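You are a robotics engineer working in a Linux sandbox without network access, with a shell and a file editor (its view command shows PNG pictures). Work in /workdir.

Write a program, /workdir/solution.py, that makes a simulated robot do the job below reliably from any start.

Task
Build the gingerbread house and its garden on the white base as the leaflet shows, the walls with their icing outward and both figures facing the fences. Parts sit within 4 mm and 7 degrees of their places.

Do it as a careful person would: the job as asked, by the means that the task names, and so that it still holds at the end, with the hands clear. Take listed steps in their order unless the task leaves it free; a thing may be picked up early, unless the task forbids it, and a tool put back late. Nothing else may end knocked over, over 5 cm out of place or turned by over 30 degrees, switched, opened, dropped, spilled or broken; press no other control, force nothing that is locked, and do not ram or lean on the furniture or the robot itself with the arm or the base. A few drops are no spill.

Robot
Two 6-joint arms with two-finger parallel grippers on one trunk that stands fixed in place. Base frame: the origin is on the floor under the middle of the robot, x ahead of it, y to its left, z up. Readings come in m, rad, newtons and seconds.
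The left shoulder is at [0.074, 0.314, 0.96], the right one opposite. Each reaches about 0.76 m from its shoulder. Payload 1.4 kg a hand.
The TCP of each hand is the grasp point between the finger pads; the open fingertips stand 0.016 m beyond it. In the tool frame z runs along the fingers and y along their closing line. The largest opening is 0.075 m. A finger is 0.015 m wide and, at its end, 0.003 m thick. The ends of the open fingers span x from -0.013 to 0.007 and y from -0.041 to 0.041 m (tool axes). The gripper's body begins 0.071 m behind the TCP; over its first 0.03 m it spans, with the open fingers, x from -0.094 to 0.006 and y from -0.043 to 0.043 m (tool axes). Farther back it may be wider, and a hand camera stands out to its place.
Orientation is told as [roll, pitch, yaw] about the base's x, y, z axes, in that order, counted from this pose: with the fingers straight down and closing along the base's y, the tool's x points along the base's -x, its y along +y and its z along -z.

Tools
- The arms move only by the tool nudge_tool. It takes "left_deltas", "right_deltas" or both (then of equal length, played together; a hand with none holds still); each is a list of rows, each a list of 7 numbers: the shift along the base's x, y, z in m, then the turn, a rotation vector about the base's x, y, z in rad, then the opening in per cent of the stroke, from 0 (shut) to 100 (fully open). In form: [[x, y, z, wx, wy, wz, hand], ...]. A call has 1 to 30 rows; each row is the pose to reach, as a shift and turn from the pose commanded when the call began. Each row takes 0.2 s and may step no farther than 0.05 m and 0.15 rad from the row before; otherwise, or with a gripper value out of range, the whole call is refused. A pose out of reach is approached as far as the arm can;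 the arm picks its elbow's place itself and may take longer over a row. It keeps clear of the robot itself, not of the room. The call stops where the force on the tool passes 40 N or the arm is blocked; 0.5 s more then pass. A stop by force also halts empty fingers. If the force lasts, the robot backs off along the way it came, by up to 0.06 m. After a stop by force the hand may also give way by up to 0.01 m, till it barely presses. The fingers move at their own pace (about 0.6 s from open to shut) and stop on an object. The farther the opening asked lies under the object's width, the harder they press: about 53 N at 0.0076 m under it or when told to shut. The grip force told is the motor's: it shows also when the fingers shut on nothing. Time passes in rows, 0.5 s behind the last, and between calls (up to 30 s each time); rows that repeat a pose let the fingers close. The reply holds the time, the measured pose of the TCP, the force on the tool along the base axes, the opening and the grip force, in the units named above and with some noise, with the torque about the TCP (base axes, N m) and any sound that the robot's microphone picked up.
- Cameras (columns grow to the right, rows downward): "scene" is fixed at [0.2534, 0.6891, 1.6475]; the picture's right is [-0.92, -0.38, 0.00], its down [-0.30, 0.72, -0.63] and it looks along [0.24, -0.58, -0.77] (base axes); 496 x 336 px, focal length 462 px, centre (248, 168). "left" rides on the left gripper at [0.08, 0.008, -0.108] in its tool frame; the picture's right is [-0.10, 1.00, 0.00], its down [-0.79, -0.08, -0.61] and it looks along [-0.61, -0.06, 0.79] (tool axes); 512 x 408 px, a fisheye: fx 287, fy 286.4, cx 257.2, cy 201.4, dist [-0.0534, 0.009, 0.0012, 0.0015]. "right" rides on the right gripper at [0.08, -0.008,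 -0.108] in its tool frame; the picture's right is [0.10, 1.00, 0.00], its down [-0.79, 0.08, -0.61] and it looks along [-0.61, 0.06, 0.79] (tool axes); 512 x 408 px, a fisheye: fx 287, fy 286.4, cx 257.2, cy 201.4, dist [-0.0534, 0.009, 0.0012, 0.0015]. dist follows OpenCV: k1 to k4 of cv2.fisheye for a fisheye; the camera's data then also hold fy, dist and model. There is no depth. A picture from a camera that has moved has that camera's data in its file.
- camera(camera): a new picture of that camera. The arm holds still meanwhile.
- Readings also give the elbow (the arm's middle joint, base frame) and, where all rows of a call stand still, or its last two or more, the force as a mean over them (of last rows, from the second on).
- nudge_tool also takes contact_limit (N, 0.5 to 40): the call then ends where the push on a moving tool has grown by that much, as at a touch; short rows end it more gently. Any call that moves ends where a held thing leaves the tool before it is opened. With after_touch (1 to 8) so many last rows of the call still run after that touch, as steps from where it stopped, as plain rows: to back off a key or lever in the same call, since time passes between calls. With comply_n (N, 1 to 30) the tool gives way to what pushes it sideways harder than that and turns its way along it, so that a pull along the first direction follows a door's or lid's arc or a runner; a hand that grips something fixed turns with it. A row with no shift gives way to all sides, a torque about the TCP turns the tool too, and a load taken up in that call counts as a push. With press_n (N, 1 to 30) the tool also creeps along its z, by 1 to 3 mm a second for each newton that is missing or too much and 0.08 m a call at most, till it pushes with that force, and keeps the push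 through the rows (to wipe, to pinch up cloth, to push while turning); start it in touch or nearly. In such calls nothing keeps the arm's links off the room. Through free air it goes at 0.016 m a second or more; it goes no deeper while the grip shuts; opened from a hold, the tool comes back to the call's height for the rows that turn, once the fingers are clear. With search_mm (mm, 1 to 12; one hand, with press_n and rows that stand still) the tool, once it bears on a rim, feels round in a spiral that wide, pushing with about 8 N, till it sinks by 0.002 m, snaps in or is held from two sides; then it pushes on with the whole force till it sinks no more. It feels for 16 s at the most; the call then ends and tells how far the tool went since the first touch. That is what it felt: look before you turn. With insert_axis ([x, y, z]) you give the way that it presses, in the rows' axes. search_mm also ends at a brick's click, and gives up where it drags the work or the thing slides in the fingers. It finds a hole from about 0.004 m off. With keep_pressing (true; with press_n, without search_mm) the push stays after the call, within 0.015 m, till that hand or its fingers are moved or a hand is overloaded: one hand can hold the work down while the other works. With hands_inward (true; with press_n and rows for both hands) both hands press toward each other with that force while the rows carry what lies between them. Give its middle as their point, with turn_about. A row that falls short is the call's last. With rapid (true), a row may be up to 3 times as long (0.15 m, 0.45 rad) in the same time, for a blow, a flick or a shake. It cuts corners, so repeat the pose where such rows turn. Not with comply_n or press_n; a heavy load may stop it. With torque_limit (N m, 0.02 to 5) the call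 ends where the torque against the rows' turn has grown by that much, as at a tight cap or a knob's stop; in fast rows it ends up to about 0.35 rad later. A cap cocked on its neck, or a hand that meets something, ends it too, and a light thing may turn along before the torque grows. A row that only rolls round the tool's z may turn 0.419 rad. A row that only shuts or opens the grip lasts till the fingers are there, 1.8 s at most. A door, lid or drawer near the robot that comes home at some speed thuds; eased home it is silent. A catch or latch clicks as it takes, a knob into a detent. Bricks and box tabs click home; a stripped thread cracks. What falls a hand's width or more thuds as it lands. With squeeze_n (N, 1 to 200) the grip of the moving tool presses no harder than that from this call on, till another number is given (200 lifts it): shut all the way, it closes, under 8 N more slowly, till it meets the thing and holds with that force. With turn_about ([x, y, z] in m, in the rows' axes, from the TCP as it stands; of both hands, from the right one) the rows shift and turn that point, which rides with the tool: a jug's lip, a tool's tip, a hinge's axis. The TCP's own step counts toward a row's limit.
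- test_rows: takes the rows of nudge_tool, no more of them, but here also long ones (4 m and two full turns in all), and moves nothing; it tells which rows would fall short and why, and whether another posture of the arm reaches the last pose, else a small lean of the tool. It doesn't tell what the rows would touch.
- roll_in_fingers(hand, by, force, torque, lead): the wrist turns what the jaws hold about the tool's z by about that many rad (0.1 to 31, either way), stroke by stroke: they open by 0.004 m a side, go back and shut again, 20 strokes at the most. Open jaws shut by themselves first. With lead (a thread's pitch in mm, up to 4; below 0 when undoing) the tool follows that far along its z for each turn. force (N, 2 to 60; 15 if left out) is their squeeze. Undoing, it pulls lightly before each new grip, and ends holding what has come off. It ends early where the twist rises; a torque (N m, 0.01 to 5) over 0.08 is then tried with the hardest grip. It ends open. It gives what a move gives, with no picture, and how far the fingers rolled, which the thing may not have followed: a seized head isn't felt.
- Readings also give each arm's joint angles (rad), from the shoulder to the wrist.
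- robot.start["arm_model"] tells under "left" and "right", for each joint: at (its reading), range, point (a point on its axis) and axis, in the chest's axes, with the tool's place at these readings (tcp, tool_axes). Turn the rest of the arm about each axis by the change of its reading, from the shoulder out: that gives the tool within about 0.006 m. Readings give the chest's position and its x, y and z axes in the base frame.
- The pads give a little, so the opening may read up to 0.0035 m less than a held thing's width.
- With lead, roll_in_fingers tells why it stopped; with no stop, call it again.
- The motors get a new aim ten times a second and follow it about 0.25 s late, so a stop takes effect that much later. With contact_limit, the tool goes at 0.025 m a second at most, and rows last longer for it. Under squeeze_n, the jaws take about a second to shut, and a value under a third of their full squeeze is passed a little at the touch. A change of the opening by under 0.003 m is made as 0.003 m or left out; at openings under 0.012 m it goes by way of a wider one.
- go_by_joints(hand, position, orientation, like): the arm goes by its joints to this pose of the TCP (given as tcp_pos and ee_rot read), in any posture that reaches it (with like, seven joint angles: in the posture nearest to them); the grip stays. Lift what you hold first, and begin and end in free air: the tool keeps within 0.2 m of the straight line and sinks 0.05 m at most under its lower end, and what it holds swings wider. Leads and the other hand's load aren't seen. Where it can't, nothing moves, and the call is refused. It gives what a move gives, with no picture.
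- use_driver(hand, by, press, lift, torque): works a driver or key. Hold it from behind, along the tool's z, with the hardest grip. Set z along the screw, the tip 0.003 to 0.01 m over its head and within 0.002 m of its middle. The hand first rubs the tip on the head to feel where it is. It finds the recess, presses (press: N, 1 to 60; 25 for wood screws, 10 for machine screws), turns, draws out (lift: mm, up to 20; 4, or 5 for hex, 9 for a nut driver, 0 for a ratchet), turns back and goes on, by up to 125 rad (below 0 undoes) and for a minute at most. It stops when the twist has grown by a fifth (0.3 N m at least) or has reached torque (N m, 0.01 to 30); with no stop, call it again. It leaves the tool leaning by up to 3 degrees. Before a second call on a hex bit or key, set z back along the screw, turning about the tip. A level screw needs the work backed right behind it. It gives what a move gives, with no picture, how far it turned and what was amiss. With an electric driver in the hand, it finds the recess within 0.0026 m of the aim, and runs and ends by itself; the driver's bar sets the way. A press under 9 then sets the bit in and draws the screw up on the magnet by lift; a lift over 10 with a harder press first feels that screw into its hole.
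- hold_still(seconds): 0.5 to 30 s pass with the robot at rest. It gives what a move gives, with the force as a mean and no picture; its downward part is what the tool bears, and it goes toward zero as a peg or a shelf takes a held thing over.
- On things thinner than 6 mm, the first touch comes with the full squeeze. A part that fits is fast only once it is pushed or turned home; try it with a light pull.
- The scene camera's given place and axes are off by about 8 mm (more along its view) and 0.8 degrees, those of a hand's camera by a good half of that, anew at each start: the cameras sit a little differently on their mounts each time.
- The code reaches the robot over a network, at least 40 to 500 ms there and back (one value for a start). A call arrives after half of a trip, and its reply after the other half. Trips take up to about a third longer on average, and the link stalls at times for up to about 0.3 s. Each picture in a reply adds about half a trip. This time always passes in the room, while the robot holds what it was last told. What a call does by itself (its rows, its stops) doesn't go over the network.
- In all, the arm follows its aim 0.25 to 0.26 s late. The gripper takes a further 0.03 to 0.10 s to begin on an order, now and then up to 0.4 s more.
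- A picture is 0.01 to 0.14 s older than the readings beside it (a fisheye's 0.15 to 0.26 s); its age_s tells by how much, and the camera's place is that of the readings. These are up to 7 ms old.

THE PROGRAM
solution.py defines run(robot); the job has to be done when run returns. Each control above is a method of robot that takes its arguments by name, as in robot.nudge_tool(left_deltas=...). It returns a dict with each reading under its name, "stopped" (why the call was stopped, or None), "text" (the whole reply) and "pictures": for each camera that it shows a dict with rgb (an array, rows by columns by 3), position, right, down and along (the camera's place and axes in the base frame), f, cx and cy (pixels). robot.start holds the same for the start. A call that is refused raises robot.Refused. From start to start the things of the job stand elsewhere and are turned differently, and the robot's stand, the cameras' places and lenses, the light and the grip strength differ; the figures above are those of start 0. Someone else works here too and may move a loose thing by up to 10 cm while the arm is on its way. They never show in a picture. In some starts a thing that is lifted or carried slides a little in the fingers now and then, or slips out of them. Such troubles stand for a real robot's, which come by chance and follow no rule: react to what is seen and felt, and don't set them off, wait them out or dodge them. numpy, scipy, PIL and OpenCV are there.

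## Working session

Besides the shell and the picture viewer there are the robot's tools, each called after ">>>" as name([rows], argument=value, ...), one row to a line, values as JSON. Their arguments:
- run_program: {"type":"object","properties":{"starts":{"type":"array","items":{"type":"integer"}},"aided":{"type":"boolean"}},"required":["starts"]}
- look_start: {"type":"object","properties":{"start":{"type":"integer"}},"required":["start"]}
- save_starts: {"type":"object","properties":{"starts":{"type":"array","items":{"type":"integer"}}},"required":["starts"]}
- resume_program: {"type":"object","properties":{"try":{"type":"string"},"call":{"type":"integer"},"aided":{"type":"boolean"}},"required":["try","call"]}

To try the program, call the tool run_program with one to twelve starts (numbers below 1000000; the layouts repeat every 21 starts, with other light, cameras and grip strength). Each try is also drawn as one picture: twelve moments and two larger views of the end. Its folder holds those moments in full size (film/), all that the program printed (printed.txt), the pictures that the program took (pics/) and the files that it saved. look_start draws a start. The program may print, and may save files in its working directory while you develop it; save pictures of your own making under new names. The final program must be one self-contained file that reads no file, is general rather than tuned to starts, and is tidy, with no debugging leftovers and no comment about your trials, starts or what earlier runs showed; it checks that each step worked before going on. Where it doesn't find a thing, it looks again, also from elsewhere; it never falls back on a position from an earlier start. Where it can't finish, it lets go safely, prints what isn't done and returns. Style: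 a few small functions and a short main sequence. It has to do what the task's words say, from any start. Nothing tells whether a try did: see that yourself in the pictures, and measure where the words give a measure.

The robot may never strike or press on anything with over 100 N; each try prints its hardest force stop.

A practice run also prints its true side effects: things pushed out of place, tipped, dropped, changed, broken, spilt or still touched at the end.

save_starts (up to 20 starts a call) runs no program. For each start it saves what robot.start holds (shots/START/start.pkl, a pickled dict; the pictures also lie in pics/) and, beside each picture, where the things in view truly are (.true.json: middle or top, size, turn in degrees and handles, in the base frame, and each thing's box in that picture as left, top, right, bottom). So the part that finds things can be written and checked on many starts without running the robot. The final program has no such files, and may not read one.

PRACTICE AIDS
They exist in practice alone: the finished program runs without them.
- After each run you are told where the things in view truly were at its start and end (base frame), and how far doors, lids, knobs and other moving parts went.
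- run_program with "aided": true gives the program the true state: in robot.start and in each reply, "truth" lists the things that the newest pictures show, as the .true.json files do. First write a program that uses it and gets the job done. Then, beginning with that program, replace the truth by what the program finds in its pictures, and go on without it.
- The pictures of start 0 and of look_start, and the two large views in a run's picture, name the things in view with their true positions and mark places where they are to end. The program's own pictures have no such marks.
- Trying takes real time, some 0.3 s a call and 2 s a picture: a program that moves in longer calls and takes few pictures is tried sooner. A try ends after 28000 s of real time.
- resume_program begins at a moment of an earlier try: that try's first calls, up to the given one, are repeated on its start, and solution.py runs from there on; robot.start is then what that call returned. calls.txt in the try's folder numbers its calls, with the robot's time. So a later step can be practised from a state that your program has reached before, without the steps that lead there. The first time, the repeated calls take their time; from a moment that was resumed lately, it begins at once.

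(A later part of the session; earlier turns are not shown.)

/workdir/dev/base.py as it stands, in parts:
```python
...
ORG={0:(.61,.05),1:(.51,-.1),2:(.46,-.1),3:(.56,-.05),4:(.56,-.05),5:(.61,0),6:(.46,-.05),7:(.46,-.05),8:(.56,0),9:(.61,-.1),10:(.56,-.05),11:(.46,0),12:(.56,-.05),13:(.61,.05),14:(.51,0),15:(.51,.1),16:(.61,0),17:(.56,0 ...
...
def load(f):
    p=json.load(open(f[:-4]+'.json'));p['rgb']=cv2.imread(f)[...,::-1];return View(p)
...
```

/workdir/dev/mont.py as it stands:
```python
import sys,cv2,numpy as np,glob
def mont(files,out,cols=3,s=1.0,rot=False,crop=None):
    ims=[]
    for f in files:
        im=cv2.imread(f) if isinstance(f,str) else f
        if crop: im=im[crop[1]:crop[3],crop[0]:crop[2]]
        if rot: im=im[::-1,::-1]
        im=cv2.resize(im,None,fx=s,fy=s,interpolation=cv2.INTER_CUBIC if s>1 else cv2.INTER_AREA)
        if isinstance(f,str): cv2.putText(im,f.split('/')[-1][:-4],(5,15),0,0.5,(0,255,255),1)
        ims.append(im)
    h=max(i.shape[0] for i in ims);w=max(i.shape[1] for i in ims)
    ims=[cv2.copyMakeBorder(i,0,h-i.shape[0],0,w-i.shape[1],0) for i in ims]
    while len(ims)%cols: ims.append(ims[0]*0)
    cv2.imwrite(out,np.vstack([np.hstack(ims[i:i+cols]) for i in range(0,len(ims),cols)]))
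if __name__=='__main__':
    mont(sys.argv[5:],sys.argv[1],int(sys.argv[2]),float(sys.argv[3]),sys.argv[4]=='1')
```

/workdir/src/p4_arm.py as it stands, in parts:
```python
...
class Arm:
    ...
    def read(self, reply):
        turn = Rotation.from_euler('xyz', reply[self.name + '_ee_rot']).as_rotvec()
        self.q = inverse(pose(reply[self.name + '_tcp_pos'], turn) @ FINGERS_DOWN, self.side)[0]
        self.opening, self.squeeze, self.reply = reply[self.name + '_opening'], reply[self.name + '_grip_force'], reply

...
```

```bash
cd /workdir; cat src/p6a_scene.py src/p6b_find.py
```

```text
# ---------------------------------------------------------------- what is known of the kit, and looking at it

BOARD_HEIGHT = 0.752
BACK, NOWHERE = pose(-Z * 45 * MM), pose(-Z)


class Seat:
    """A place for a part: a pose on a support, the depth and width of its slot, and the poses by which the part comes there."""

    def __init__(self, support, place, depth=0, width=0, way=(), catches=()):
        self.support, self.place, self.depth, self.width = support, place, depth * MM, width * MM
        self.catches, self.up = [height * MM for height in (depth, *catches) if height], place[2, :3]
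        self.way = list(way) or [pose(self.up * (self.depth + 28 * MM))]

    @property
    def pose(self):
        return self.support.pose @ self.place


def spot(x, y, z=0, yaw=0):
    return pose(np.array([x, y, z]) * MM, Z * yaw * DEG)


class Scene:
    def __init__(self, robot):
        self.arms = [Arm(robot, 'left'), Arm(robot, 'right')]
        kit = pose((0.54, 0, BOARD_HEIGHT))
        self.board, self.base = Body('board', BOARD, kit), Body('base', BASE, kit)
        self.parts = [Body(kind, SHAPES[kind], kit @ spot(x, y)) for kind, x, y in RACKED]
        for part, (kind, x, y) in zip(self.parts, RACKED):
            part.seat = Seat(self.board, spot(x, y), 16 if kind == 'stick' else RACK_TOP, 10)
        self.parts += [Body(kind, SHAPES[kind], NOWHERE) for kind in ('roof', 'roof', 'chimney')]
        self.luck = np.random.default_rng(0)

    def on(self, support):
        return [support] + [part for part in self.parts if part.seat and part.seat.support is support]

    def other(self, arm):
        return self.arms[arm is self.arms[0]]

    def room(self, *but, shunned=None):
        things = [self.board, self.base, Body('', SURROUNDS, self.board.pose), Body('', SHELF, pose())]
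        return Room(things + [part for part in self.parts if part.seat and part not in but], shunned)

    def travel(self, arm, goal, opening=None):
        """Takes an arm through free air to joint angles."""
        other = self.other(arm)
        room = self.room(shunned=arm_points(other, other.q, other.opening, other.load()))
        arm.follow(route(arm, room, goal, arm.load()), opening=opening)

    def park(self, arm):
        goal = inverse(pose((0.24, 0.5 * arm.side, 0.99)) @ FINGERS_DOWN, arm.side)[0]
        if abs(goal - arm.q).max() > 0.1:
            self.travel(arm, goal)

    def look(self, *arms, reaches=(14, 4), slid=1):
        """Takes pictures and places them by the board and the base; the arms' calibrations learn from that."""
        views, freedoms = [arm.view() for arm in arms], []
        for arm, view in zip(arms, views):
            riders = view.masks + [arm.part] * bool(arm.part)
            if arm.part:
                arm.part.pose = arm.tool @ arm.hold
            freedoms += [arm.freedom(view, riders), loose([view] + riders, view.pose, 0.7, 0.15)]
        for arm, view in zip(arms, views):
            view.masks = view.masks + self.other(arm).hand() + self.other(arm).limb()
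        freedoms.append(loose(self.on(self.base), self.base.pose, (slid, slid, 0), (0, 0, 0.3 * slid)))
        found, agree = fit(views, [self.board, self.base], self.parts, freedoms, reaches)
        for arm, view, (unknowns, cover) in zip(arms, views, found[::2]):
            arm.learn(view, unknowns, cover)
        note('look %s %s' % (agree[self.base], agree[self.board]))
        return views

    def refine(self, views, part, freedom, reaches=(10, 4)):
        """Fits a part to placed views; gives the share of its edges that agree."""
        good, total = fit(views, [self.board, self.base] + self.parts, [], [freedom], reaches)[1][part]
        return good / (total + 10)

    def find_kit(self):
        """Finds the board in the pictures of both hands, and starts their calibration."""
        for x, y, pitch in ((0.3, 0.19, 0), (0.42, 0.19, -20), (0.3, 0.33, -10), (0.36, 0.16, 10)):
            views = []
            for arm in self.arms:
                arm.follow([inverse(pose((x, y * arm.side, 0.99), Y * pitch * DEG) @ FINGERS_DOWN, arm.side)[0]])
                arm.errors, arm.doubt = np.zeros(len(arm.DOUBT)), np.diag(arm.DOUBT)
                views.append(arm.view())
            middle, kit = np.array([0.54, 0, BOARD_HEIGHT + 8 * MM]), self.on(self.board) + [self.base]
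            charts = [Chart(view, [], middle, 110, 5 * MM) for view in views]
            rests = [pose((0.54, 0, BOARD_HEIGHT), Z * yaw * DEG) for yaw in range(-16, 17, 4)]
            place = leaders(scan(charts, BOARD + BASE, rests, middle, 5 * MM))[0][1]
            for body in kit:
                body.pose = place @ body.seat.place if body.seat else place
            for arm, view, doubt in zip(self.arms, views, (1, 0)):
                freedoms = [arm.freedom(view, view.masks), loose([view] + view.masks, view.pose, 1.5, 0.3),
                            loose(kit, place, np.array([15, 15, 0]) * doubt + 0.01, np.array([0, 0, 2]) * doubt)]
                found, agree = fit([view], [self.board, self.base] + self.parts, [], freedoms, (44, 22, 10, 4))
                arm.learn(view, *found[0])
                view.agree = agree
            if all(view.agree[self.base][0] > 0.6 * view.agree[self.base][1] + 20 for view in views):
                return
        raise Trouble('the kit was not found')

    def vantages(self, arm, target, distances, room, dip=0.6):
        """Joint angles from which the arm's camera looks down at the target, well clear of the things."""
        tools = pose(turn=self.luck.uniform(-0.8, 0.8, (2500, 3)) * (1, 1, 0)) @ spin(Z, self.luck.uniform(-2.4, 2.4, 2500)) @ FINGERS_DOWN
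        cameras = tools @ arm.mount
        rays = unit(cameras[:, :3, 2] - 0.3 * cameras[:, :3, 1])
        tools[:, :3, 3] = target - self.luck.uniform(*distances, (2500, 1)) * rays - cameras[:, :3, 3]
        q, leeway = arm.joints(tools)
        q = q[(leeway > 8 * MM) & (rays[:, 2] < -dip) & (tools[:, 2, 3] > BOARD_HEIGHT + 0.09)][:300]
        return q[room.clearance(arm_points(arm, q, arm.opening)) > 20 * MM] if len(q) else q

    def inspect(self, place):
        """Pictures of a place from two sides, taken by the nearer arm."""
        arm, views = self.arms[int(place[1] < 0)], []
        self.park(self.other(arm))
        for far, dip in ((0.27, 0.65), (0.34, 0.45), (0.5, 0.3)):
            q = self.vantages(arm, place, (far - 0.09, far), self.room(), dip)
            if len(q) > 10:
                break
        else:
            return views
        sides = unit(arm.camera_at(q)[:, :3, 3] - place)
        first = np.argmax(sides[:, 2] - 0.1 * abs(q - arm.q).max(1))
        for k in first, np.argmax(np.linalg.norm(sides - sides[first], axis=1) - 0.15 * abs(q - q[first]).max(1)):
            self.travel(arm, q[k], 40 * MM)
            views += self.look(arm)
        return views

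    def watch(self, arm, part, tools):
        """Sends the other arm to where it sees most of a part that the arm will bring through these tool poses; gives the arms that can look."""
        other, place = self.other(arm), tools[-1] @ arm.hold
        room = self.room(shunned=np.vstack(arm_points(arm, arm.joints(np.array(tools + [tools[-1] @ BACK]))[0], 30 * MM, arm.load())))
        target, face = at(place, part.points.mean(0)), place[:3, 2 if part.name == 'roof' else 0]
        q = self.vantages(other, target, (0.22, 0.42), room, 0.35)
        if not len(q):
            return [arm]
        eyes = other.camera_at(q)[:, :3, 3]
        promise = (0.2 + abs(unit(eyes - target) @ face)) / np.linalg.norm(eyes - target, axis=1)
        things = [Body('', part.faces, place), Body('', PALM + FINGERS[0] + FINGERS[1], tools[-1])] + [p for p in self.parts if p.seat]
        self.travel(other, q[max(np.argsort(-promise)[:30], key=lambda k: showing(things, eyes[k], target) * promise[k] ** -0.5)])
        return [arm, other]

    def calibrate(self, arm):
        """Looks at the kit from the postures that teach most about the arm's errors."""
        for x, y in ((-40, 60), (-20, 130), (0, 20), (-60, 100)):
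            q = self.vantages(arm, at(self.board.pose, np.array([x, y * arm.side, 20]) * MM), (0.24, 0.26), self.room())
            if len(q):
                tried = arm.errors + arm.doubt.T[:, None] * 1e-3
                moves = inv(arm.camera_at(q)) @ arm.camera_at(q, tried)
                unsure = np.sqrt(((moves[..., :3, 3] * 3) ** 2).sum((0, 2)) + ((moves[..., :3, :3] - np.eye(3)) ** 2).sum((0, 2, 3)) / 2)
                self.travel(arm, q[np.argmax(unsure / (4 + abs(q - arm.q).max(1)))])
                self.look(arm, reaches=(30, 10, 4))


# ---------------------------------------------------------------- finding parts that lie loose

SWEEP = [(-20, -240), (-110, -40), (150, -150), (60, 40), (-80, 220), (90, 250), (-200, -200), (-200, 120), (180, 100), (0, 380)]
ON_ITS_SIDES = [spin(axis, turn * DEG) for axis in (X, Y) for turn in (90, -90)]
RESTS = {'roof': [pose()], 'chimney': [pose(), ON_ITS_SIDES[0], ON_ITS_SIDES[2], spin(X, np.pi)], 'stick': ON_ITS_SIDES[:1],
         **dict.fromkeys(OUTLINES, ON_ITS_SIDES[2:])}


def lying(part, place, rest, yaw):
    """The pose in which a part lies with its middle over a place."""
    points = apply(rest, part.points)
    return pose(place, Z * yaw * DEG) @ pose(-(points.min(0) + points.max(0) * (1, 1, 0)) / (2, 2, 1)) @ rest


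def guesses(scene, views, part, place, cells, cell, step, rejected=()):
    """For each way to rest, the two poses near a place in which the part would explain the views best."""
    known = [scene.board, scene.base] + [other for other in scene.parts if other.seat]
    middle, steps = place + Z * (20 if part.name == 'chimney' else 7) * MM, np.arange(-cells, cells + 1) * cell
    grid = middle + np.dstack(np.broadcast_arrays(steps, -steps[:, None], 0))
    allowed = (abs(apply(inv(scene.board.pose), grid)[..., :2] - (0, 40 * MM)) < (240 * MM, 390 * MM)).all(-1)
    for wrong in rejected:
        allowed &= np.linalg.norm((grid - wrong)[..., :2], axis=-1) > 35 * MM
    charts, yaws = [Chart(view, known, middle, cells, cell) for view in views], range(0, 180 if part.name == 'roof' else 360, step)
    return [item for rest in RESTS[part.name]
            for item in leaders(scan(charts, part.faces, [lying(part, place, rest, yaw) for yaw in yaws], middle, cell, allowed), 2)]


def identify(scene, views, part, place):
    """Fits a part that lies near a place in every likely way; gives the best share of agreeing edges and leaves it in that pose."""
    heights = scene.room().height(place + level(disc(0, 0, 20 * MM, 8), 0))
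    levels = [z for z in BOARD_HEIGHT + np.array([-12, 0, RACK_TOP, BASE_TOP]) * MM if abs(heights - z).min() < 1.5 * MM]
    found, fits = [item for z in levels for item in guesses(scene, views, part, np.r_[place[:2], z], 25, 2 * MM, 15)], [(0, NOWHERE)]
    for gain, part.pose in leaders(found, 6):
        if gain > 0.4 * leaders(found)[0][0]:
            tilt = 1 if part.name == 'chimney' else 5
            fits.append((scene.refine(views, part, loose([part], pose(part.middle), (4, 4, tilt), (tilt, tilt, 6)), (14, 8, 4)), part.pose))
            note('guess %.1f cm2 %.2f' % (gain * 1e4, fits[-1][0]), inv(scene.board.pose) @ part.pose, part)
    share, part.pose = leaders(fits)[0]
    return share


def find(scene, part):
    """Looks for a part where it was last, then all over the board and round it."""
    places = [part.middle] * int(part.pose[2, 3] > 0) + [at(scene.board.pose, (x * MM, y * MM, 0)) for x, y in SWEEP]
    part.seat, part.pose = None, NOWHERE
    for place in (np.r_[place[:2], BOARD_HEIGHT] for place in places):
        views, rejected = scene.inspect(place), []
        while views and len(rejected) < 4:
            gain, part.pose = leaders(guesses(scene, views, part, place, 50, 4 * MM, 45, rejected))[0]
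            note('scan %.1f cm2' % (gain * 1e4), inv(scene.board.pose) @ part.pose, part)
            if gain < 2e-4:
                break
            rejected.append(part.middle)
            share = identify(scene, views, part, part.middle)
            if share > 0.3 and (share < 0.7 or np.linalg.norm((part.middle - place)[:2]) > 0.1):
                share = identify(scene, scene.inspect(part.middle) or views, part, part.middle)
            if share > 0.5:
                part.seat = Seat(scene.board, inv(scene.board.pose) @ part.pose)
                return
        part.pose = NOWHERE
    raise Trouble(f'the {part.name} was not found')
```

```bash
cd /workdir; cat src/p7_plan.py src/p8_skills.py; cat dev/harness.py dev/m1.py dev/m5.py dev/mk.sh dev/ed.py dev/off.py
```

```text
# ---------------------------------------------------------------- choosing arm, grip and stops

PAD = 8 * MM
LEANS = np.array([0] + [a * s for a in range(3, 34, 3) for s in (1, -1)]) * DEG
Grips = collections.namedtuple('Grips', 'tools widths costs')
Stance = collections.namedtuple('Stance', 'seat lean cage opening')
Leg = collections.namedtuple('Leg', 'cost arm grip width source target')


def grips(kind, points, widths, most=80):
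    """Ways to hold a part: the pads' middle at one of the points, closing at one of the yaws that have a width, tilted to and fro."""
    found, outline = [], outline_points(SHAPES[kind])
    for (point, cost), (yaw, width), tilt in itertools.product(points, widths.items(), range(-most, most + 1, 10 if len(points) * len(widths) > 4 else 5)):
        tool = spot(*point, yaw) @ spin(X, tilt * DEG) @ FINGERS_DOWN @ spin(Z, np.pi / 2) @ pose(-Z * PAD)
        x, _, z = apply(inv(tool), outline).T
        low = apply(tool, np.vstack([HAND_SKIN, *FINGER_SKINS]))[:, 2].min() < (THICK + 1.5) * MM
        if ((z > -55 * MM) | (x > 15 * MM) & (z > -85 * MM)).all() and not (kind == 'roof' and low):
            found.append((tool, width * MM, cost + 0.6 * (tilt / 60) ** 2 + 0.1 * tool[2, 0]))
    return Grips(*map(np.array, zip(*found)))


BY_FACES = {0: THICK, 180: THICK}
GRIPS = {
    'gable': grips('gable', [((0, 0, 80), 0), ((0, 0, 94), 0.3), ((0, 30, 70), 0.3), ((0, -30, 70), 0.3)], BY_FACES),
    'wall': grips('wall', [((0, y, 52), abs(y) / 60) for y in (0, 16, -16, 32, -32)], BY_FACES),
    'figure': grips('figure', [((0, 0, 45), 0)], BY_FACES),
    'fence': grips('fence', [((0, 0, 28), 0)], BY_FACES),
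    'forked tree': grips('forked tree', [((0, 12, 54), 0), ((0, -12, 54), 0), ((0, 0, 36), 0.3)], BY_FACES),
    'pointed tree': grips('pointed tree', [((0, 15, 52), 0), ((0, -15, 52), 0)], BY_FACES),
    'stick': grips('stick', [((0, 0, 52), 0)], dict.fromkeys(range(0, 360, 20), 12), 60),
    'roof': grips('roof', [((0, 0, 18.5), 0)], dict.fromkeys(range(0, 360, 15), 19), 50),
    'chimney': grips('chimney', [((0, 0, 26), 0)], {0: 26, 90: 30, 180: 26, 270: 30}, 70),
}


def sunk(seat, lean):
    """How high above its seat a leaning plate comes to rest in the slot."""
    reach = (seat.width - THICK * MM * np.cos(lean)) / np.tan(max(abs(lean), 1e-3)) - THICK * MM / 2 * np.sin(abs(lean)) + 1 * MM
    return max(0, seat.depth - reach) if lean else 0


def cages(arm, part, seat, tools, lean):
    """For each grip, the least leaning pose within reach whose open fingers stand on both sides of the upright plate, and that opening."""
    found, openings, points = np.zeros_like(tools), np.full(len(tools), np.inf), skin(part.faces)
    for more in np.radians([20, 16, 12, 8, 4, 0]):
        pivots = pose(at(tools, Z * PAD))
        leaning = pivots @ spin(Y, lean + np.sign(lean) * more) @ inv(pivots) @ tools
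        x, y, z = np.moveaxis(apply(inv(leaning), points), -1, 0)
        between = (z < 18 * MM) & (x < 10 * MM) & (x > 1.2 * z - 28 * MM)
        low, high = np.where(between, y, 1).min(1), np.where(between, y, -1).max(1)
        leaning = leaning @ pose(np.outer((low + high) / 2, Y))
        good = (arm.joints(seat.pose @ leaning)[1] > 1 * MM) & (high - low < STROKE - 20 * MM)
        found[good], openings[good] = leaning[good], (high - low)[good] + 18 * MM
    return found, openings


def stances(arm, room, part, seat):
    """For each grip, what it costs to hold the part at this seat, and how it is best done."""
    tools, widths, _ = GRIPS[part.name]
    costs, best = np.full(len(tools), np.inf), [None] * len(tools)
    for lean in LEANS if part.name in OUTLINES and 0 < seat.depth <= GROOVE * MM else [0]:
        toll = (lean / (9 * DEG)) ** 2 + 0.3 * bool(lean)
        path = seat.pose @ np.array([pose(Z * sunk(seat, lean))] + seat.way)[:, None] @ spin(Y, lean) @ tools
        q, leeway = arm.joints(path)
        k = np.nonzero((leeway.min(0) > 1 * MM) & (costs > toll + 0.2))[0]
        cage, opening = cages(arm, part, seat, tools[k], lean) if lean and len(k) else (tools[k], widths[k] + 20 * MM)
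        k, cage, opening = (values[opening < 1] for values in (k, cage, opening))
        if not len(k):
            continue
        free, spare = arm.joints(seat.pose @ np.array([cage, cage @ pose(-Z * 45 * MM)]))
        clear = np.minimum(room.clearance(arm_points(arm, q[:, k], widths[k])).min(0), room.clearance(arm_points(arm, free, opening)).min(0))
        spare = np.minimum(spare.min(0), leeway.min(0)[k])
        cost = toll + np.interp(clear / MM, (1.9, 2, 4, 6, 10), (1e3, 4, 1.5, 0.5, 0)) + np.interp(spare / MM, (0, 0.1, 4, 12), (1e3, 1, 0.4, 0))
        for i in np.nonzero(cost < np.minimum(costs[k], 100))[0]:
            costs[k[i]], best[k[i]] = cost[i], Stance(seat, lean, cage[i], opening[i])
    return costs, best


def plan(scene, part, goals, stops):
    """The first leg of the cheapest way to bring a part to one of the goals, setting it down at stops to change the grip if that pays."""
    room, known = scene.room(part), {}

    def leg(source, target):
        legs = []
        for arm in scene.arms:
            for seat in (source, target):
                if (arm, seat) not in known:
                    known[arm, seat] = stances(arm, room, part, seat)
            costs = known[arm, source][0] + known[arm, target][0] + GRIPS[part.name].costs
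            k = costs.argmin()
            legs.append(Leg(costs[k] + 3, arm, GRIPS[part.name].tools[k], GRIPS[part.name].widths[k], known[arm, source][1][k], known[arm, target][1][k]))
        return min(legs, key=lambda item: item.cost)

    cost, first = min(((item.cost, item) for item in (leg(part.seat, goal) for goal in goals)), key=lambda item: item[0])
    for stop in stops if cost > 7 else ():
        total = leg(part.seat, stop).cost + min(leg(stop, goal).cost for goal in goals)
        if total < cost:
            cost, first = total, leg(part.seat, stop)
    if cost == np.inf:
        raise Trouble(f'no arm can bring the {part.name} to its place')
    return first


# ---------------------------------------------------------------- picking up and putting down

def sway(part):
    """How a part may have moved where it rests."""
    return loose([part], part.pose, (1, 1.5, 0.7), (0.4, 3, 0.6))


def check_hold(scene, arms):
    """Looks at the kit and at how the part sits in the first arm's hand."""
    arm, views = arms[0], scene.look(*arms)
    if arm.squeeze < 1:
        raise Trouble(f'the {arm.part.name} has left the fingers')
    share = scene.refine(views, arm.part, loose([arm.part], arm.tool @ pose(Z * PAD), (2, 0.7, 2), (0.6, 3, 0.6)))
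    arm.hold = inv(arm.tool) @ arm.part.pose
    note('hold %.2f %.1f N' % (share, arm.squeeze), arm.grip0 @ arm.hold, arm.part)
    return share


def pick(scene, part, leg):
    arm, stance, seat = leg.arm, leg.source, part.seat
    scene.park(scene.other(arm))
    scene.travel(arm, arm.joints(seat.pose @ stance.cage @ BACK)[0], stance.opening)
    share = scene.refine(scene.look(arm), part, sway(part))
    note('rest %.2f' % share, inv(seat.pose) @ part.pose, part)
    cage = part.pose @ stance.cage
    arm.glide([cage @ BACK, cage @ pose(-Z * 12 * MM)], 0.3)
    for _ in range(3):
        arm.approach(cage @ pose(-Z * 12 * MM), cage)
        note('cage', inv(cage) @ arm.tool)
        if gap(arm.tool @ pose(Z * PAD), cage @ pose(Z * PAD))[0] < 2 * MM:
            break
    if stance.lean:
        part.pose = seat.pose @ pose(Z * sunk(seat, stance.lean)) @ spin(Y, stance.lean)
        arm.glide([part.pose @ leg.grip], 0.15)
        note('leant', inv(part.pose @ leg.grip) @ arm.tool)
    if not arm.pinch(leg.width):
        raise Trouble(f'the {part.name} is not between the fingers')
    off = inv(leg.grip) @ inv(part.pose) @ arm.tool
    arm.part, arm.hold, part.seat = part, inv(leg.grip @ pose(off[:3, 3] * (1, 0, 1), rotvec(off) * Y)), None
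    arm.grip0 = leg.grip
    arm.glide([pose(Z * (seat.depth + 22 * MM)) @ arm.tool], 0.25)
    note('lifted %.1f mm %.1f N' % (arm.opening / MM, arm.squeeze))


def put(scene, part, leg):
    arm, stance, seat = leg.arm, leg.target, leg.target.seat
    rest, ends = sunk(seat, stance.lean), part.points[part.points[:, 2] < 1 * MM]

    def tool(place):
        return seat.pose @ place @ spin(Y, stance.lean) @ inv(arm.hold)

    def foot():
        return inv(seat.pose) @ arm.tool @ arm.hold @ spin(Y, -stance.lean)

    def sink(height, below):
        """Lowers the part to the height; where it stays above `below`, it is rubbed to and fro."""
        down = pose(Z * (height - foot()[2, 3])) @ arm.tool
        arm.glide([down], 0.08)
        note('down', foot())
        for size in (2, 3.5, 0):
            check_hold(scene, arms)
            note('seen', foot())
            if apply(foot(), ends)[:, 2].max() < below:
                return True
            if size:
                down = tool(pose(Z * height))
                arm.glide([seat.pose @ spot(x * size, y * size) @ inv(seat.pose) @ down for x, y in ((1, 0), (-1, 0), (0, 1), (0, -1), (0, 0))], 0.06)
                note('wiggled', foot())
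        return False

    scene.travel(arm, arm.joints(tool(seat.way[0]))[0])
    arms = scene.watch(arm, part, [tool(place) for place in seat.way + [pose(), pose(Z * min(seat.depth, 40 * MM))]])
    check_hold(scene, arms)
    hover = pose(Z * (seat.depth + 5 * MM))
    for attempt in range(8):
        if len(seat.way) > 1:
            arm.glide([tool(place) for place in (seat.way[-2::-1][:-1] if attempt else seat.way[:1])], 0.2)
            arm.approach(tool(pose(Z * 15 * MM) @ seat.way[1]), tool(seat.way[1]))
            note('way', inv(seat.way[1]) @ foot())
            arm.glide([tool(place) for place in seat.way[2:] + [hover]], 0.12)
        else:
            arm.approach(tool(seat.way[0]), tool(hover))
        note('hover', foot())
        check_hold(scene, arms)
        note('seen', foot())
        miss = abs(apply(foot(), ends) - ends).max(0) / (1 + attempt / 5)
        if miss[0] < 1.3 * MM and miss[1] < 1.7 * MM:
            if all(sink(max(rest - 3 * MM, catch - 8 * MM), max(rest + 2 * MM, catch - 4 * MM)) for catch in seat.catches):
                break
    else:
        raise Trouble(f'the {part.name} does not go into its slot')
    arm.glide([pose(Z * (rest - foot()[2, 3])) @ arm.tool], 0.08)
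    note('home', foot())
    arm.let_go(stance.opening)
    part.seat = seat
    if stance.lean:
        arm.glide([seat.pose @ stance.cage], 0.12)
    arm.glide([arm.tool @ BACK], 0.3)
    part.pose = seat.pose
    share = scene.refine(scene.look(*arms), part, loose([part], part.pose, (1, 1.5, 3), (3, 4, 0.6)))
    note('placed %.2f' % share, inv(seat.pose) @ part.pose, part)
# dev harness: appended to the sources; logs, checkpoints, overlays
import pickle,time,sys,os,traceback,json
np.set_printoptions(precision=1,suppress=True,linewidth=220)
class Spy:
    def __init__(s,robot,n=0): s.robot=robot;s.start=robot.start;s.Refused=robot.Refused;s.n=n;s.truth={};s.log=[]
    def __getattr__(s,k):
        f=getattr(s.robot,k)
        def g(**kw):
            s.n+=1;r=f(**kw)
            if k=='camera': s.truth=r.get('truth')
            else: s.log.append((s.n,kw,{a:b for a,b in r.items() if a not in('pictures','truth')}))
            if r.get('stopped'): say('STOPPED',r['stopped'])
            return r
        return g
OUT=None;SPY=None;T0=time.time()
def say(*a):
    print('[%d]'%SPY.n,*a,file=OUT,flush=True)
def six(t): return '%s %s'%(t[:3,3]*1e3,rotvec(t)/DEG)
NAMES={'roof':'roof panel','forked tree':'forked','pointed tree':'pointed'}
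def note(tag,t=None,part=None):
    e=''
    if part is not None:
        P=outline_points(part.faces);c=at(part.pose,(P.min(0)+P.max(0))/2);tr=truth(NAMES.get(part.name,part.name),c)
        if tr: e='| est-true %s yaw %.1f tilt %.0f/%s'%((c-tr['centre'])*1e3,(np.degrees(np.arctan2(part.pose[1,0],part.pose[0,0]))-tr['yaw']+45)%90-45,np.degrees(np.arccos(min(1,part.pose[2,2]))),tr['tilt'])
    say(' ',tag,six(t) if t is not None else '',e)
def truth(name,near):
    tr=SPY.truth;tr=tr.get('things',tr) if isinstance(tr,dict) else tr
    c=[t for t in tr or [] if name in t['name']]
    return min(c,key=lambda t:np.linalg.norm(np.array(t['centre'])-near)) if c else None
def strip(scene):
    for a in scene.arms: a.robot=None;a.reply={k:v for k,v in a.reply.items() if k not in('pictures','truth')}
class Pk(pickle.Pickler):
    def persistent_id(s,o):
        if isinstance(o,type) and o.__name__ in('Arm','Scene','Seat','Body','View','Face') and globals().get(o.__name__) is o: return 'c'+o.__name__
        if isinstance(o,Spy): return 'spy'
        if isinstance(o,list):
            for k,v in dict(SHAPES,board=BOARD,base=BASE).items():
                if o is v: return 'f'+k
class Un(pickle.Unpickler):
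    def persistent_load(s,p): return SPY if p=='spy' else globals()[p[1:]] if p[0]=='c' else dict(SHAPES,board=BOARD,base=BASE)[p[1:]]
def checkpoint(scene,tag):
    for a in scene.arms: a.reply={k:v for k,v in a.reply.items() if k not in('pictures','truth')}
    with open('ck_%d.pkl'%SPY.n,'wb') as f: Pk(f).dump(scene)
    say('CHECKPOINT',tag,'real %.0f cpu %.0f clock %.0f'%(time.time()-T0,time.process_time(),max(a.reply['clock'] for a in scene.arms)))
def restore(f):
    scene=Un(open(f,'rb')).load()
    for b in scene.parts+[scene.board,scene.base]: b.points=outline_points(b.faces)
    for a in scene.arms:
        if not hasattr(a,'friction'): a.friction,a.droop=np.array([5, 15, 10, 9, 9.5, 8]) * 1e-3, np.array([0, -3.5, -6, 0, 0, 0]) * 1e-3
    return scene
SHOTS=[]
_fit=fit
def fit(views,bodies,masks,freedoms,reaches=(14,4)):
    r=_fit(views,bodies,masks,freedoms,reaches)
    for v in views:
        if not hasattr(v,'n'): v.n=SPY.n
        SHOTS.append((v.n,v.pose.copy(),[(b.name,b.pose.copy()) for b in bodies+masks],[m.pose.copy() for m in v.masks],{b.name:a for b,a in r[1].items() if b.name in('base','board')}))
    return r
def begin(robot,n=0):
    global OUT,SPY
    OUT=open('out.txt','w');SPY=Spy(robot,n);return SPY
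def finish():
    pickle.dump((SHOTS,SPY.log),open('log.pkl','wb'));say('END real %.0f cpu %.0f'%(time.time()-T0,time.process_time()))
def desc(l):
    g=l.grip;return str((at(g,Z*PAD)*1e3).round())+' %s c%.1f tilt%3d cam%s lean %d/%d open %d/%d to %s'%(l.arm.name[0],l.cost,np.degrees(np.arccos(-g[2,2])),'dn' if g[2,0]<0 else 'up',round(l.source.lean/DEG),round(l.target.lean/DEG),l.source.opening/MM,l.target.opening/MM,(l.target.seat.place[:2,3]*1e3).round())
def run(robot):
    robot=begin(robot)
    try:
        S=Scene(robot)
        for arm in S.arms: arm.follow([inverse(pose((0.24, 0.5 * arm.side, 0.99)) @ FINGERS_DOWN, arm.side)[0]])
        S.find_kit();note('kit',S.board.pose)
        for arm in S.arms[::-1]:
            S.park(S.other(arm));S.calibrate(arm)
        checkpoint(S,'calibrated')
        def B(x,y,yaws=(0,),way=(),**k): return [Seat(S.base,spot(x,y,8,yaw),k.get('depth',14),8,way,k.get('catches',())) for yaw in yaws]
        def R(x,y): return [Seat(S.board,spot(x,y,0,a),10,10) for a in(0,180)]
        def W(s): return [b for t in(1,-1) for b in B(35,44.5*s,[-90*s],[spot(12,0,80,28*t),spot(12,0,22,28*t),spot(0,0,24,0)])]
        both=(0,180)
        for i,goals,stops in [(1,B(84.5,0,[180]),B(-14.5,0,both)+R(20,245)),(0,B(-14.5,0),R(20,245)),(3,W(-1),R(-90,245)),(2,W(1),R(-90,245)),
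              (8,B(40,-114,both),[]),(9,B(40,-114,(90,-90),depth=80,way=[spot(0,0,100)],catches=(44,14)),[]),(4,B(-45,-114),B(-90,52,both)+B(-90,-52,both)),(5,B(0,112),[]),
              (10,B(-85,120,range(0,360,90)),B(-85,120)),(6,B(-90,52,both),[]),(7,B(-90,-52,both),[])]:
            p=S.parts[i]
            try:
                while p.seat not in goals:
                    l=plan(S,p,goals,stops);say(p.name,desc(l))
                    pick(S,p,l)
                    put(S,p,l);checkpoint(S,'put')
            except Trouble as e:
                say('TROUBLE',e)
                if any(a.part for a in S.arms): break
    except Exception: say(traceback.format_exc())
    finally: finish()
def run(robot):
    robot=begin(robot)
    try:
        S=Scene(robot)
        for arm in S.arms: arm.follow([inverse(pose((0.24, 0.5 * arm.side, 0.99)) @ FINGERS_DOWN, arm.side)[0]])
        S.find_kit();note('kit',S.board.pose)
        for arm in S.arms:
            S.park(S.other(arm));S.calibrate(arm)
        checkpoint(S,'calibrated')
        for p in S.parts[11:]:
            try: find(S,p);note('FOUND '+p.name,inv(S.board.pose)@p.pose,p)
            except Trouble as e: say('TROUBLE',e)
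        checkpoint(S,'found')
    except Exception: say(traceback.format_exc())
    finally: finish()
#!/bin/bash
# usage: dev/mk.sh main.py  -> solution.py = sources + harness + main
cd /workdir; (echo "import os; os.environ['OMP_NUM_THREADS']=os.environ['OPENBLAS_NUM_THREADS']='1'"; cat src/p*.py; echo; echo 'cv2.setNumThreads(1)'; cat dev/harness.py "$1") > solution.py; python3 -c "import ast;ast.parse(open('/workdir/solution.py').read())"
def sub(f,a,b):
    f='/workdir/src/'+[x for x in __import__('os').listdir('/workdir/src') if x.startswith(f)][0]
    s=open(f).read();assert s.count(a)==1,(f,a,s.count(a));open(f,'w').write(s.replace(a,b))
def cut(f,a,b,new):
    f='/workdir/src/'+[x for x in __import__('os').listdir('/workdir/src') if x.startswith(f)][0]
    s=open(f).read();i=s.index(a);j=s.index(b,i) if b else len(s);open(f,'w').write(s[:i]+new+s[j:])
# offline helpers: scene from a checkpoint, placed views from the log
exec(open('/workdir/dev/base.py').read())
FACES=dict(SHAPES,board=BOARD,base=BASE)
class Un(pickle.Unpickler):
    def persistent_load(s,p): return None if p=='spy' else globals()[p[1:]] if p[0]=='c' else FACES[p[1:]]
def folder(run): return glob.glob('/workdir/runs/'+run.replace('_','_start'))[0]
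def scene_of(run,n=None):
    fs=sorted(glob.glob(folder(run)+'/ck_*.pkl'),key=lambda f:int(f.split('_')[-1][:-4]));f=fs[0] if n is None else [x for x in fs if int(x.split('_')[-1][:-4])<=n][-1]
    S=Un(open(f,'rb')).load()
    for b in S.parts+[S.board,S.base]: b.points=outline_points(b.faces)
    return S
def logged(run):
    run=folder(run);SH,LOG=pickle.load(open(run+'/log.pkl','rb'))
    calls=[int(l.split()[0]) for l in open(run+'/calls.txt') if l.strip().endswith('camera')]
    pics=sorted([f for f in glob.glob(run+'/pics/*.png') if not os.path.basename(f).startswith('000')],key=lambda f:int(os.path.basename(f).split('_')[0]))
    return SH,dict(zip(calls[::-1],pics[::-1])),LOG
HANDS=[PALM]+FINGERS+[PALM]+FINGERS+[CAMERA]+[CUBE]*8
def view_of(SH,files,n):
    v=load(files[n]);c=[x for x in SH if x[0] in(n,n+1)];c=[x for x in c if x[0]==n] or c
    d=[np.linalg.norm(x[1][:3,3]-v.pose[:3,3]) for x in c];x=[x for x,e in zip(c,d) if e<min(d)+0.01][-1]
    v.pose=x[1];v.masks=[Body('h',f,p) for f,p in zip(HANDS,x[3])];v.bodies=[Body(k,FACES[k],p) for k,p in x[2] if k in FACES];return v
def note(tag,t=None,part=None): print('  ',tag,'' if t is None else '%s %s'%(t[:3,3]*1e3,rotvec(t)/DEG))
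```

View /workdir/tmp/m.png

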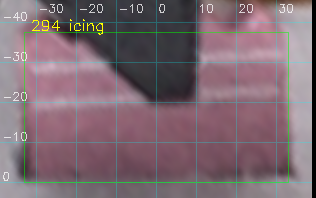

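View /workdir/start0/pics/000_scene.png

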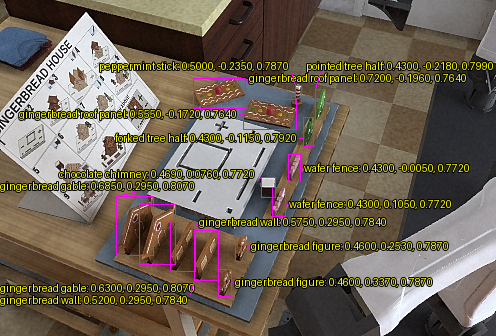

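```bash
cd /workdir; cat dev/face.py dev/show.py dev/base.py dev/refit.py tmp/f3.py; ls runs | tail -20; ls shots/0
```

```text
# usage: face.py run:n:index[:x,y,z,yaw] ... ; rectifies the visible face of a part (at a nominal pose on the base if given) with the model drawn
sys_argv=__import__('sys').argv[1:];__import__('sys').argv=['x'];exec(open('/workdir/dev/refit.py').read());ims=[]
for a in sys_argv:
    run,n,i,*w=a.split(':');SH,files=logged(run);V,B=state(SH,files,int(n));v=V[-1];p=B[2+int(i)]
    if w: p.pose=B[1].pose@spot(*map(float,w[0].split(',')))
    P=p.pose;name=p.name;s=np.sign((inv(P)@v.pose)[0,3]);v.rgb*=min(2.5,0.8/np.percentile(v.rgb,80))
    W=abs(OUTLINES[name][:,0]).max()+6;H=OUTLINES[name][:,1].max()+8;res=0.25
    im=rect(v,at(P,X*s*3.5*MM),P[:3,1],-P[:3,2],(-W,W),(-H,4),res);ov=im.copy()
    for f in p.faces:
        if f.normal[0]*s>0.9: c=f.corners[0];cv2.polylines(ov,[np.round(np.c_[c[:,1]+W,H-c[:,2]]/res).astype(np.int32)],True,(0,255,0),1)
    im=cv2.addWeighted(im,0.5,ov,0.5,0)
    cv2.putText(im,'%s %s'%(n,'icing' if s<0 else 'back'),(30,30),0,0.5,(0,255,255),1);ims.append(im)
H=max(i.shape[0] for i in ims);cv2.imwrite('/workdir/tmp/m.png',np.hstack([np.pad(i,((0,H-i.shape[0]),(0,4),(0,0))) for i in ims]))
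# usage: show.py run scale cols n1 n2 ...   (n with suffix r = raw, no overlay); crops round the middle if scale>1.5
exec(open('/workdir/dev/base.py').read())
run=sys.argv[1];run=run if '/' in run else glob.glob('/workdir/runs/'+run.replace('_','_start'))[0];s=float(sys.argv[2]);cols=int(sys.argv[3])
SH,LOG=pickle.load(open(run+'/log.pkl','rb'));FACES=dict(SHAPES,board=BOARD,base=BASE)
calls=[int(l.split()[0]) for l in open(run+'/calls.txt') if l.strip().endswith('camera')]
pics=sorted([f for f in glob.glob(run+'/pics/*.png') if not os.path.basename(f).startswith('000')],key=lambda f:int(os.path.basename(f).split('_')[0]))
files=dict(zip(calls[::-1],pics[::-1]))
ims=[]
for a in sys.argv[4:]:
    n=int(a.rstrip('r'));v=load(files[n]);sh=[x for x in SH if x[0]==n]
    B=[]
    if sh and not a.endswith('r'):
        _,v.pose,bs,hs,ag=sh[-1];B=[Body(k,FACES[k],p) for k,p in bs if k in FACES]+[Body('h',f,p) for f,p in zip([PALM]+FINGERS,hs)]
    im=overlay(v,B,s,gain=min(2,0.75/np.percentile(v.rgb,80)))
    if s>1.5: h,w=im.shape[:2];im=np.ascontiguousarray(im[int(h*.22):int(h*.9),int(w*.24):int(w*.76)])
    cv2.putText(im,a,(5,18),0,0.6,(0,255,255),2);ims.append(im)
mont(ims,'/workdir/tmp/m.png',cols)
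import sys,pickle,json,glob,os,time
for f in [os.path.basename(f)[:-3] for f in sorted(glob.glob("/workdir/src/p*.py"))]: exec(compile(open(f'/workdir/src/{f}.py').read().replace('        self.colour = np.array(colour, np.float32)','        self.colour = np.array(colour, np.float32);self.corners=[corners,*holes]'),f,'exec'))
sys.path.insert(0,'/workdir/dev')
from mont import mont
np.set_printoptions(precision=1,suppress=True,linewidth=200)
def toolof(r,n): return pose(r[n+'_tcp_pos'],Rotation.from_euler('xyz',r[n+'_ee_rot']).as_rotvec())@FINGERS_DOWN
ORG={0:(.61,.05),1:(.51,-.1),2:(.46,-.1),3:(.56,-.05),4:(.56,-.05),5:(.61,0),6:(.46,-.05),7:(.46,-.05),8:(.56,0),9:(.61,-.1),10:(.56,-.05),11:(.46,0),12:(.56,-.05),13:(.61,.05),14:(.51,0),15:(.51,.1),16:(.61,0),17:(.56,0),18:(.51,-.05),19:(.51,-.1)}
MOUNT={'left':pose(np.array([79.9,7.7,-106.75])*MM,np.array([-496.7,-547.4,1601.8])*MM),'right':pose(np.array([79.9,-7.2,-106.7])*MM,np.array([-533.8,-483.7,1415.2])*MM)}
def load(f):
    p=json.load(open(f[:-4]+'.json'));p['rgb']=cv2.imread(f)[...,::-1];return View(p)
def kit(start):
    K=pose((*ORG[start%21],0.752))
    return [Body('board',BOARD,K),Body('base',BASE,K)]+[Body(k,SHAPES[k],K@pose((x*MM,y*MM,0))) for k,x,y in RACKED]
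def overlay(view,bodies,s=2,rot=True,gain=1.0):
    c,d,o=render(view,bodies)
    im=cv2.resize(np.clip(view.rgb*180*gain,0,255).astype(np.uint8),None,fx=s,fy=s,interpolation=cv2.INTER_CUBIC)
    c=cv2.resize(c,im.shape[1::-1],interpolation=cv2.INTER_NEAREST)
    e=np.zeros(im.shape[:2],bool);e[:,:-1]|=abs(np.diff(c,axis=1)).sum(2)>0.03;e[:-1]|=abs(np.diff(c,axis=0)).sum(2)>0.03
    im[e]=im[e]*0.4+np.array((0,255,255))*0.6
    im=im[...,::-1]
    return np.ascontiguousarray(im[::-1,::-1] if rot and view.dist is not None else im)
def rect(view,o,a,b,ra,rb,res,step=10):
    A,B=np.meshgrid(np.arange(ra[0],ra[1],res),np.arange(rb[0],rb[1],res))
    P=np.array(o)+(A[...,None]*np.array(a)+B[...,None]*np.array(b))*MM
    uv=view.project(P.reshape(-1,3)).reshape(*A.shape,2).astype(np.float32)
    im=np.clip(cv2.remap(view.rgb*180,uv[...,0],uv[...,1],cv2.INTER_CUBIC),0,255).astype(np.uint8)[...,::-1].copy();ov=im.copy()
    for v in np.arange(np.ceil(ra[0]/step)*step,ra[1],step):
        x=int(round((v-ra[0])/res));cv2.line(ov,(x,0),(x,im.shape[0]),(255,255,0),1);cv2.putText(im,'%d'%v,(x+2,12),0,0.38,(255,255,255),1)
    for v in np.arange(np.ceil(rb[0]/step)*step,rb[1],step):
        y=int(round((v-rb[0])/res));cv2.line(ov,(0,y),(im.shape[1],y),(255,255,0),1);cv2.putText(im,'%d'%v,(2,y-2),0,0.38,(255,255,255),1)
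    return cv2.addWeighted(im,0.75,ov,0.25,0)
def scatter(x,y,c=None,size=(300,220),title=''):
    im=np.full((size[1],size[0],3),255,np.uint8);x=np.array(x,float);y=np.array(y,float)
    x0,x1,y0,y1=x.min(),x.max()+1e-9,y.min(),y.max()+1e-9
    for i in range(len(x)):
        cv2.circle(im,(int(15+(x[i]-x0)/(x1-x0)*(size[0]-30)),int(size[1]-20-(y[i]-y0)/(y1-y0)*(size[1]-40))),3,(0,0,255) if c is not None and c[i]>0 else (255,0,0),-1)
    cv2.putText(im,'%s y %.1f..%.1f'%(title,y0,y1),(4,12),0,0.42,(0,0,0),1);cv2.putText(im,'x %.2f..%.2f'%(x0,x1),(4,size[1]-4),0,0.42,(0,0,0),1);cv2.rectangle(im,(0,0),(size[0]-1,size[1]-1),(0,0,0))
    return im
# usage: refit.py run index n1 [n2] ; refits one part in the logged, placed views
exec(open('/workdir/dev/base.py').read())
def logged(run):
    run=glob.glob('/workdir/runs/'+run.replace('_','_start'))[0];SH,LOG=pickle.load(open(run+'/log.pkl','rb'))
    calls=[int(l.split()[0]) for l in open(run+'/calls.txt') if l.strip().endswith('camera')]
    pics=sorted([f for f in glob.glob(run+'/pics/*.png') if not os.path.basename(f).startswith('000')],key=lambda f:int(os.path.basename(f).split('_')[0]))
    return SH,dict(zip(calls[::-1],pics[::-1]))
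FACES=dict(SHAPES,board=BOARD,base=BASE)
def state(SH,files,n):
    sh=[x for x in SH if x[0]==n];k=2 if n-1 in files else 1;V=[]
    for x,m in zip(sh[-k:],range(n-k+1,n+1)):
        v=load(files[m]);v.pose=x[1];v.masks=[Body('h',f,p) for f,p in zip([PALM]+FINGERS+[PALM]+FINGERS+[CAMERA]+[CUBE]*8,x[3])];V.append(v)
    return V,[Body(k,FACES[k],p) for k,p in sh[-1][2]]
if __name__=='__main__' and len(sys.argv)>1:
    for a in sys.argv[1:]:
        run,i,n=a.split(':');SH,files=logged(run);V,B=state(SH,files,int(n));p=B[2+int(i)];p0=p.pose.copy();t=time.time()
        for _ in range(2):
            f,ag=fit(V,B,[],[loose([p],p.pose,(1,1.5,3),(3,4,0.6))],(10,4));d=inv(B[1].pose)@p.pose
            print(a,p.name,ag[p],ag[B[0]],ag[B[1]],d[:3,3]*1e3,rotvec(inv(p0)@p.pose)/DEG,'was',(inv(B[1].pose)@p0)[:3,3]*1e3,'%.1fs'%(time.time()-t))
exec(open('/workdir/dev/off.py').read())
n0=note
for run,ns,pl,i in(('030_0',(57,59),(-141,26),13),('030_0',(82,97),(-141,26),13),('030_6',(40,54),(71,-287),13),('030_6',(50,52),(71,-287),13),('030_2',(52,54),(175,-133),13),('030_2',(21,56),(175,-133),13),('030_12',(46,48),(174,-135),13),('030_12',(22,72),(174,-135),13),('030_6',(50,52),(153,-274),12),('030_12',(46,48),(135,-303),12)):
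    S=scene_of(run);SH,files,LOG=logged(run);V=[view_of(SH,files,n) for n in ns];p=S.parts[i];rej=[]
    if i==12: S.parts[11].pose=S.board.pose@spot(-23,-248,0,90);S.parts[11].seat=1
    place=at(S.board.pose,(pl[0]*MM-.03,pl[1]*MM-.03,0));print(run,ns,pl)
    for _ in range(3):
        t=time.time();g,p.pose=leaders(guesses(S,V,p,place,50,4*MM,45,rej))[0]
        if g<2e-4: break
        rej.append(p.middle);R=[];note=lambda t,*a:R.append(t[6:]);s=identify(S,V,p,p.middle);print('   scan %.1f -> %.2f %.1fs'%(g*1e4,s,time.time()-t),at(inv(S.board.pose),p.middle)*1e3,'up',p.pose[2,:3],'|'.join(R).replace(' cm2',''))
        if s>.5: break
024_start6
025_start6
026_start111
026_start32
026_start48
026_start65
026_start91
027_start32
027_start53
027_start74
028_start11
028_start14
028_start3
029_start32
029_start53
029_start74
030_start0
030_start12
030_start2
030_start6
pics
start.pkl
```

```bash
cd /workdir; ls shots/0/pics; python3 - <<'E'
import json,glob,numpy as np
np.set_printoptions(precision=0,suppress=True,linewidth=200)
exec(open('dev/base.py').read())
for s in range(20):
    T={}
    for f in glob.glob(f'shots/{s}/pics/*.true.json'):
        d=json.load(open(f));d=d.get('things',d) if isinstance(d,dict) else d
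        for t in d: T[t['name'],tuple(np.round(t['centre'],3))]=t
    o=np.r_[ORG[s],0.752]
    out=[]
    for (n,_),t in T.items():
        if 'roof' in n or 'chimney' in n: out.append('%s %s yaw%.0f tilt%s'%(n.split()[1][:4],((np.array(t['centre'])-o)*1e3).round(),t['yaw'],t['tilt']))
    print(s,ORG[s],' | '.join(sorted(out)))
print(list(T.values())[0]); print(set(n for n,_ in T))
E
```

```text
000_left.json
000_left.png
000_left.true.json
000_right.json
000_right.png
000_right.true.json
000_scene.json
000_scene.png
000_scene.true.json
0 (0.61, 0.05) chim [-141.   26.   20.] yaw18 tilt0 | roof [ -55. -222.   12.] yaw96 tilt0 | roof [ 110. -246.   12.] yaw-44 tilt0
1 (0.51, -0.1) chim [-215. -312.   20.] yaw-88 tilt0 | roof [ -23. -248.   12.] yaw0 tilt0 | roof [ 111. -240.   12.] yaw116 tilt0
2 (0.46, -0.1) chim [ 175. -133.    3.] yaw18 tilt90 | roof [ -23. -248.   12.] yaw0 tilt0 | roof [ 106. -268.   12.] yaw151 tilt0
3 (0.56, -0.05) chim [-144. -304.   20.] yaw-84 tilt0 | roof [  87. -248.   12.] yaw0 tilt0 | roof [ -23. -248.   12.] yaw0 tilt0
4 (0.56, -0.05) chim [-129. -238.   20.] yaw-154 tilt0 | roof [ -23. -248.   12.] yaw0 tilt0 | roof [ 116. -260.   12.] yaw100 tilt0
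5 (0.61, 0) chim [-143. -233.   20.] yaw101 tilt0 | roof [  98. -263.   12.] yaw36 tilt0 | roof [ -23. -248.   12.] yaw0 tilt0
6 (0.46, -0.05) chim [  71. -287.   20.] yaw118 tilt0 | roof [ -23. -248.   12.] yaw0 tilt0 | roof [ 153. -274.    9.] yaw-176 tilt13
7 (0.46, -0.05) chim [-123. -329.   20.] yaw-158 tilt0 | roof [  87. -248.   12.] yaw0 tilt0 | roof [ -30. -279.   12.] yaw172 tilt0
8 (0.56, 0) chim [ -99. -322.   20.] yaw-165 tilt0 | roof [ -23. -248.   12.] yaw0 tilt0 | roof [ 121. -204.   12.] yaw-90 tilt0
9 (0.61, -0.1) chim [ -92. -246.   20.] yaw-15 tilt0 | roof [  93. -254.   12.] yaw151 tilt0 | roof [ -23. -248.   12.] yaw0 tilt0
10 (0.56, -0.05) chim [-142.  -42.   20.] yaw-94 tilt0 | roof [  87. -248.   12.] yaw0 tilt0 | roof [ -46. -208.   12.] yaw90 tilt0
11 (0.46, 0) chim [-116. -194.   20.] yaw81 tilt0 | roof [ -23. -248.   12.] yaw0 tilt0 | roof [ 107. -230.   12.] yaw-71 tilt0
12 (0.56, -0.05) chim [ 174. -135.    1.] yaw-97 tilt90 | roof [ -23. -248.   12.] yaw0 tilt0 | roof [ 135. -303.   12.] yaw-94 tilt0
13 (0.61, 0.05) chim [-112. -208.   20.] yaw-90 tilt0 | roof [ -23. -248.   12.] yaw0 tilt0 | roof [ 122. -245.   12.] yaw61 tilt0
14 (0.51, 0) chim [-143. -185.   20.] yaw-74 tilt0 | roof [ -23. -248.   12.] yaw0 tilt0 | roof [ 105. -237.   12.] yaw2 tilt0
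15 (0.51, 0.1) chim [ 175. -191.    1.] yaw-63 tilt90 | roof [  87. -248.   12.] yaw0 tilt0 | roof [ -23. -248.   12.] yaw0 tilt0
16 (0.61, 0) chim [-127. -199.   20.] yaw79 tilt0 | roof [ -23. -248.   12.] yaw0 tilt0 | roof [ 147. -237.   11.] yaw-9 tilt14
17 (0.56, 0) chim [-141. -218.   20.] yaw155 tilt0 | roof [  99. -258.   12.] yaw167 tilt0 | roof [ -23. -248.   12.] yaw0 tilt0
18 (0.51, -0.05) chim [-147.  -44.   20.] yaw90 tilt0 | roof [  87. -248.   12.] yaw0 tilt0 | roof [ -23. -248.   12.] yaw0 tilt0
19 (0.51, -0.1) chim [-141. -325.   20.] yaw-156 tilt0 | roof [  87. -248.   12.] yaw0 tilt0 | roof [ -23. -248.   12.] yaw0 tilt0
{'name': 'gingerbread gable', 'centre': [0.585, 0.145, 0.807], 'size': [0.143, 0.007, 0.11], 'yaw': -90.0, 'tilt': 0, 'foot_top_z': [0.752, 0.862]}
{'peppermint stick', 'gingerbread wall', 'pointed tree half', 'chocolate chimney', 'gingerbread gable', 'gingerbread figure', 'forked tree half', 'wafer fence', 'grooved house base', 'gingerbread roof panel', 'pastry board'}
```

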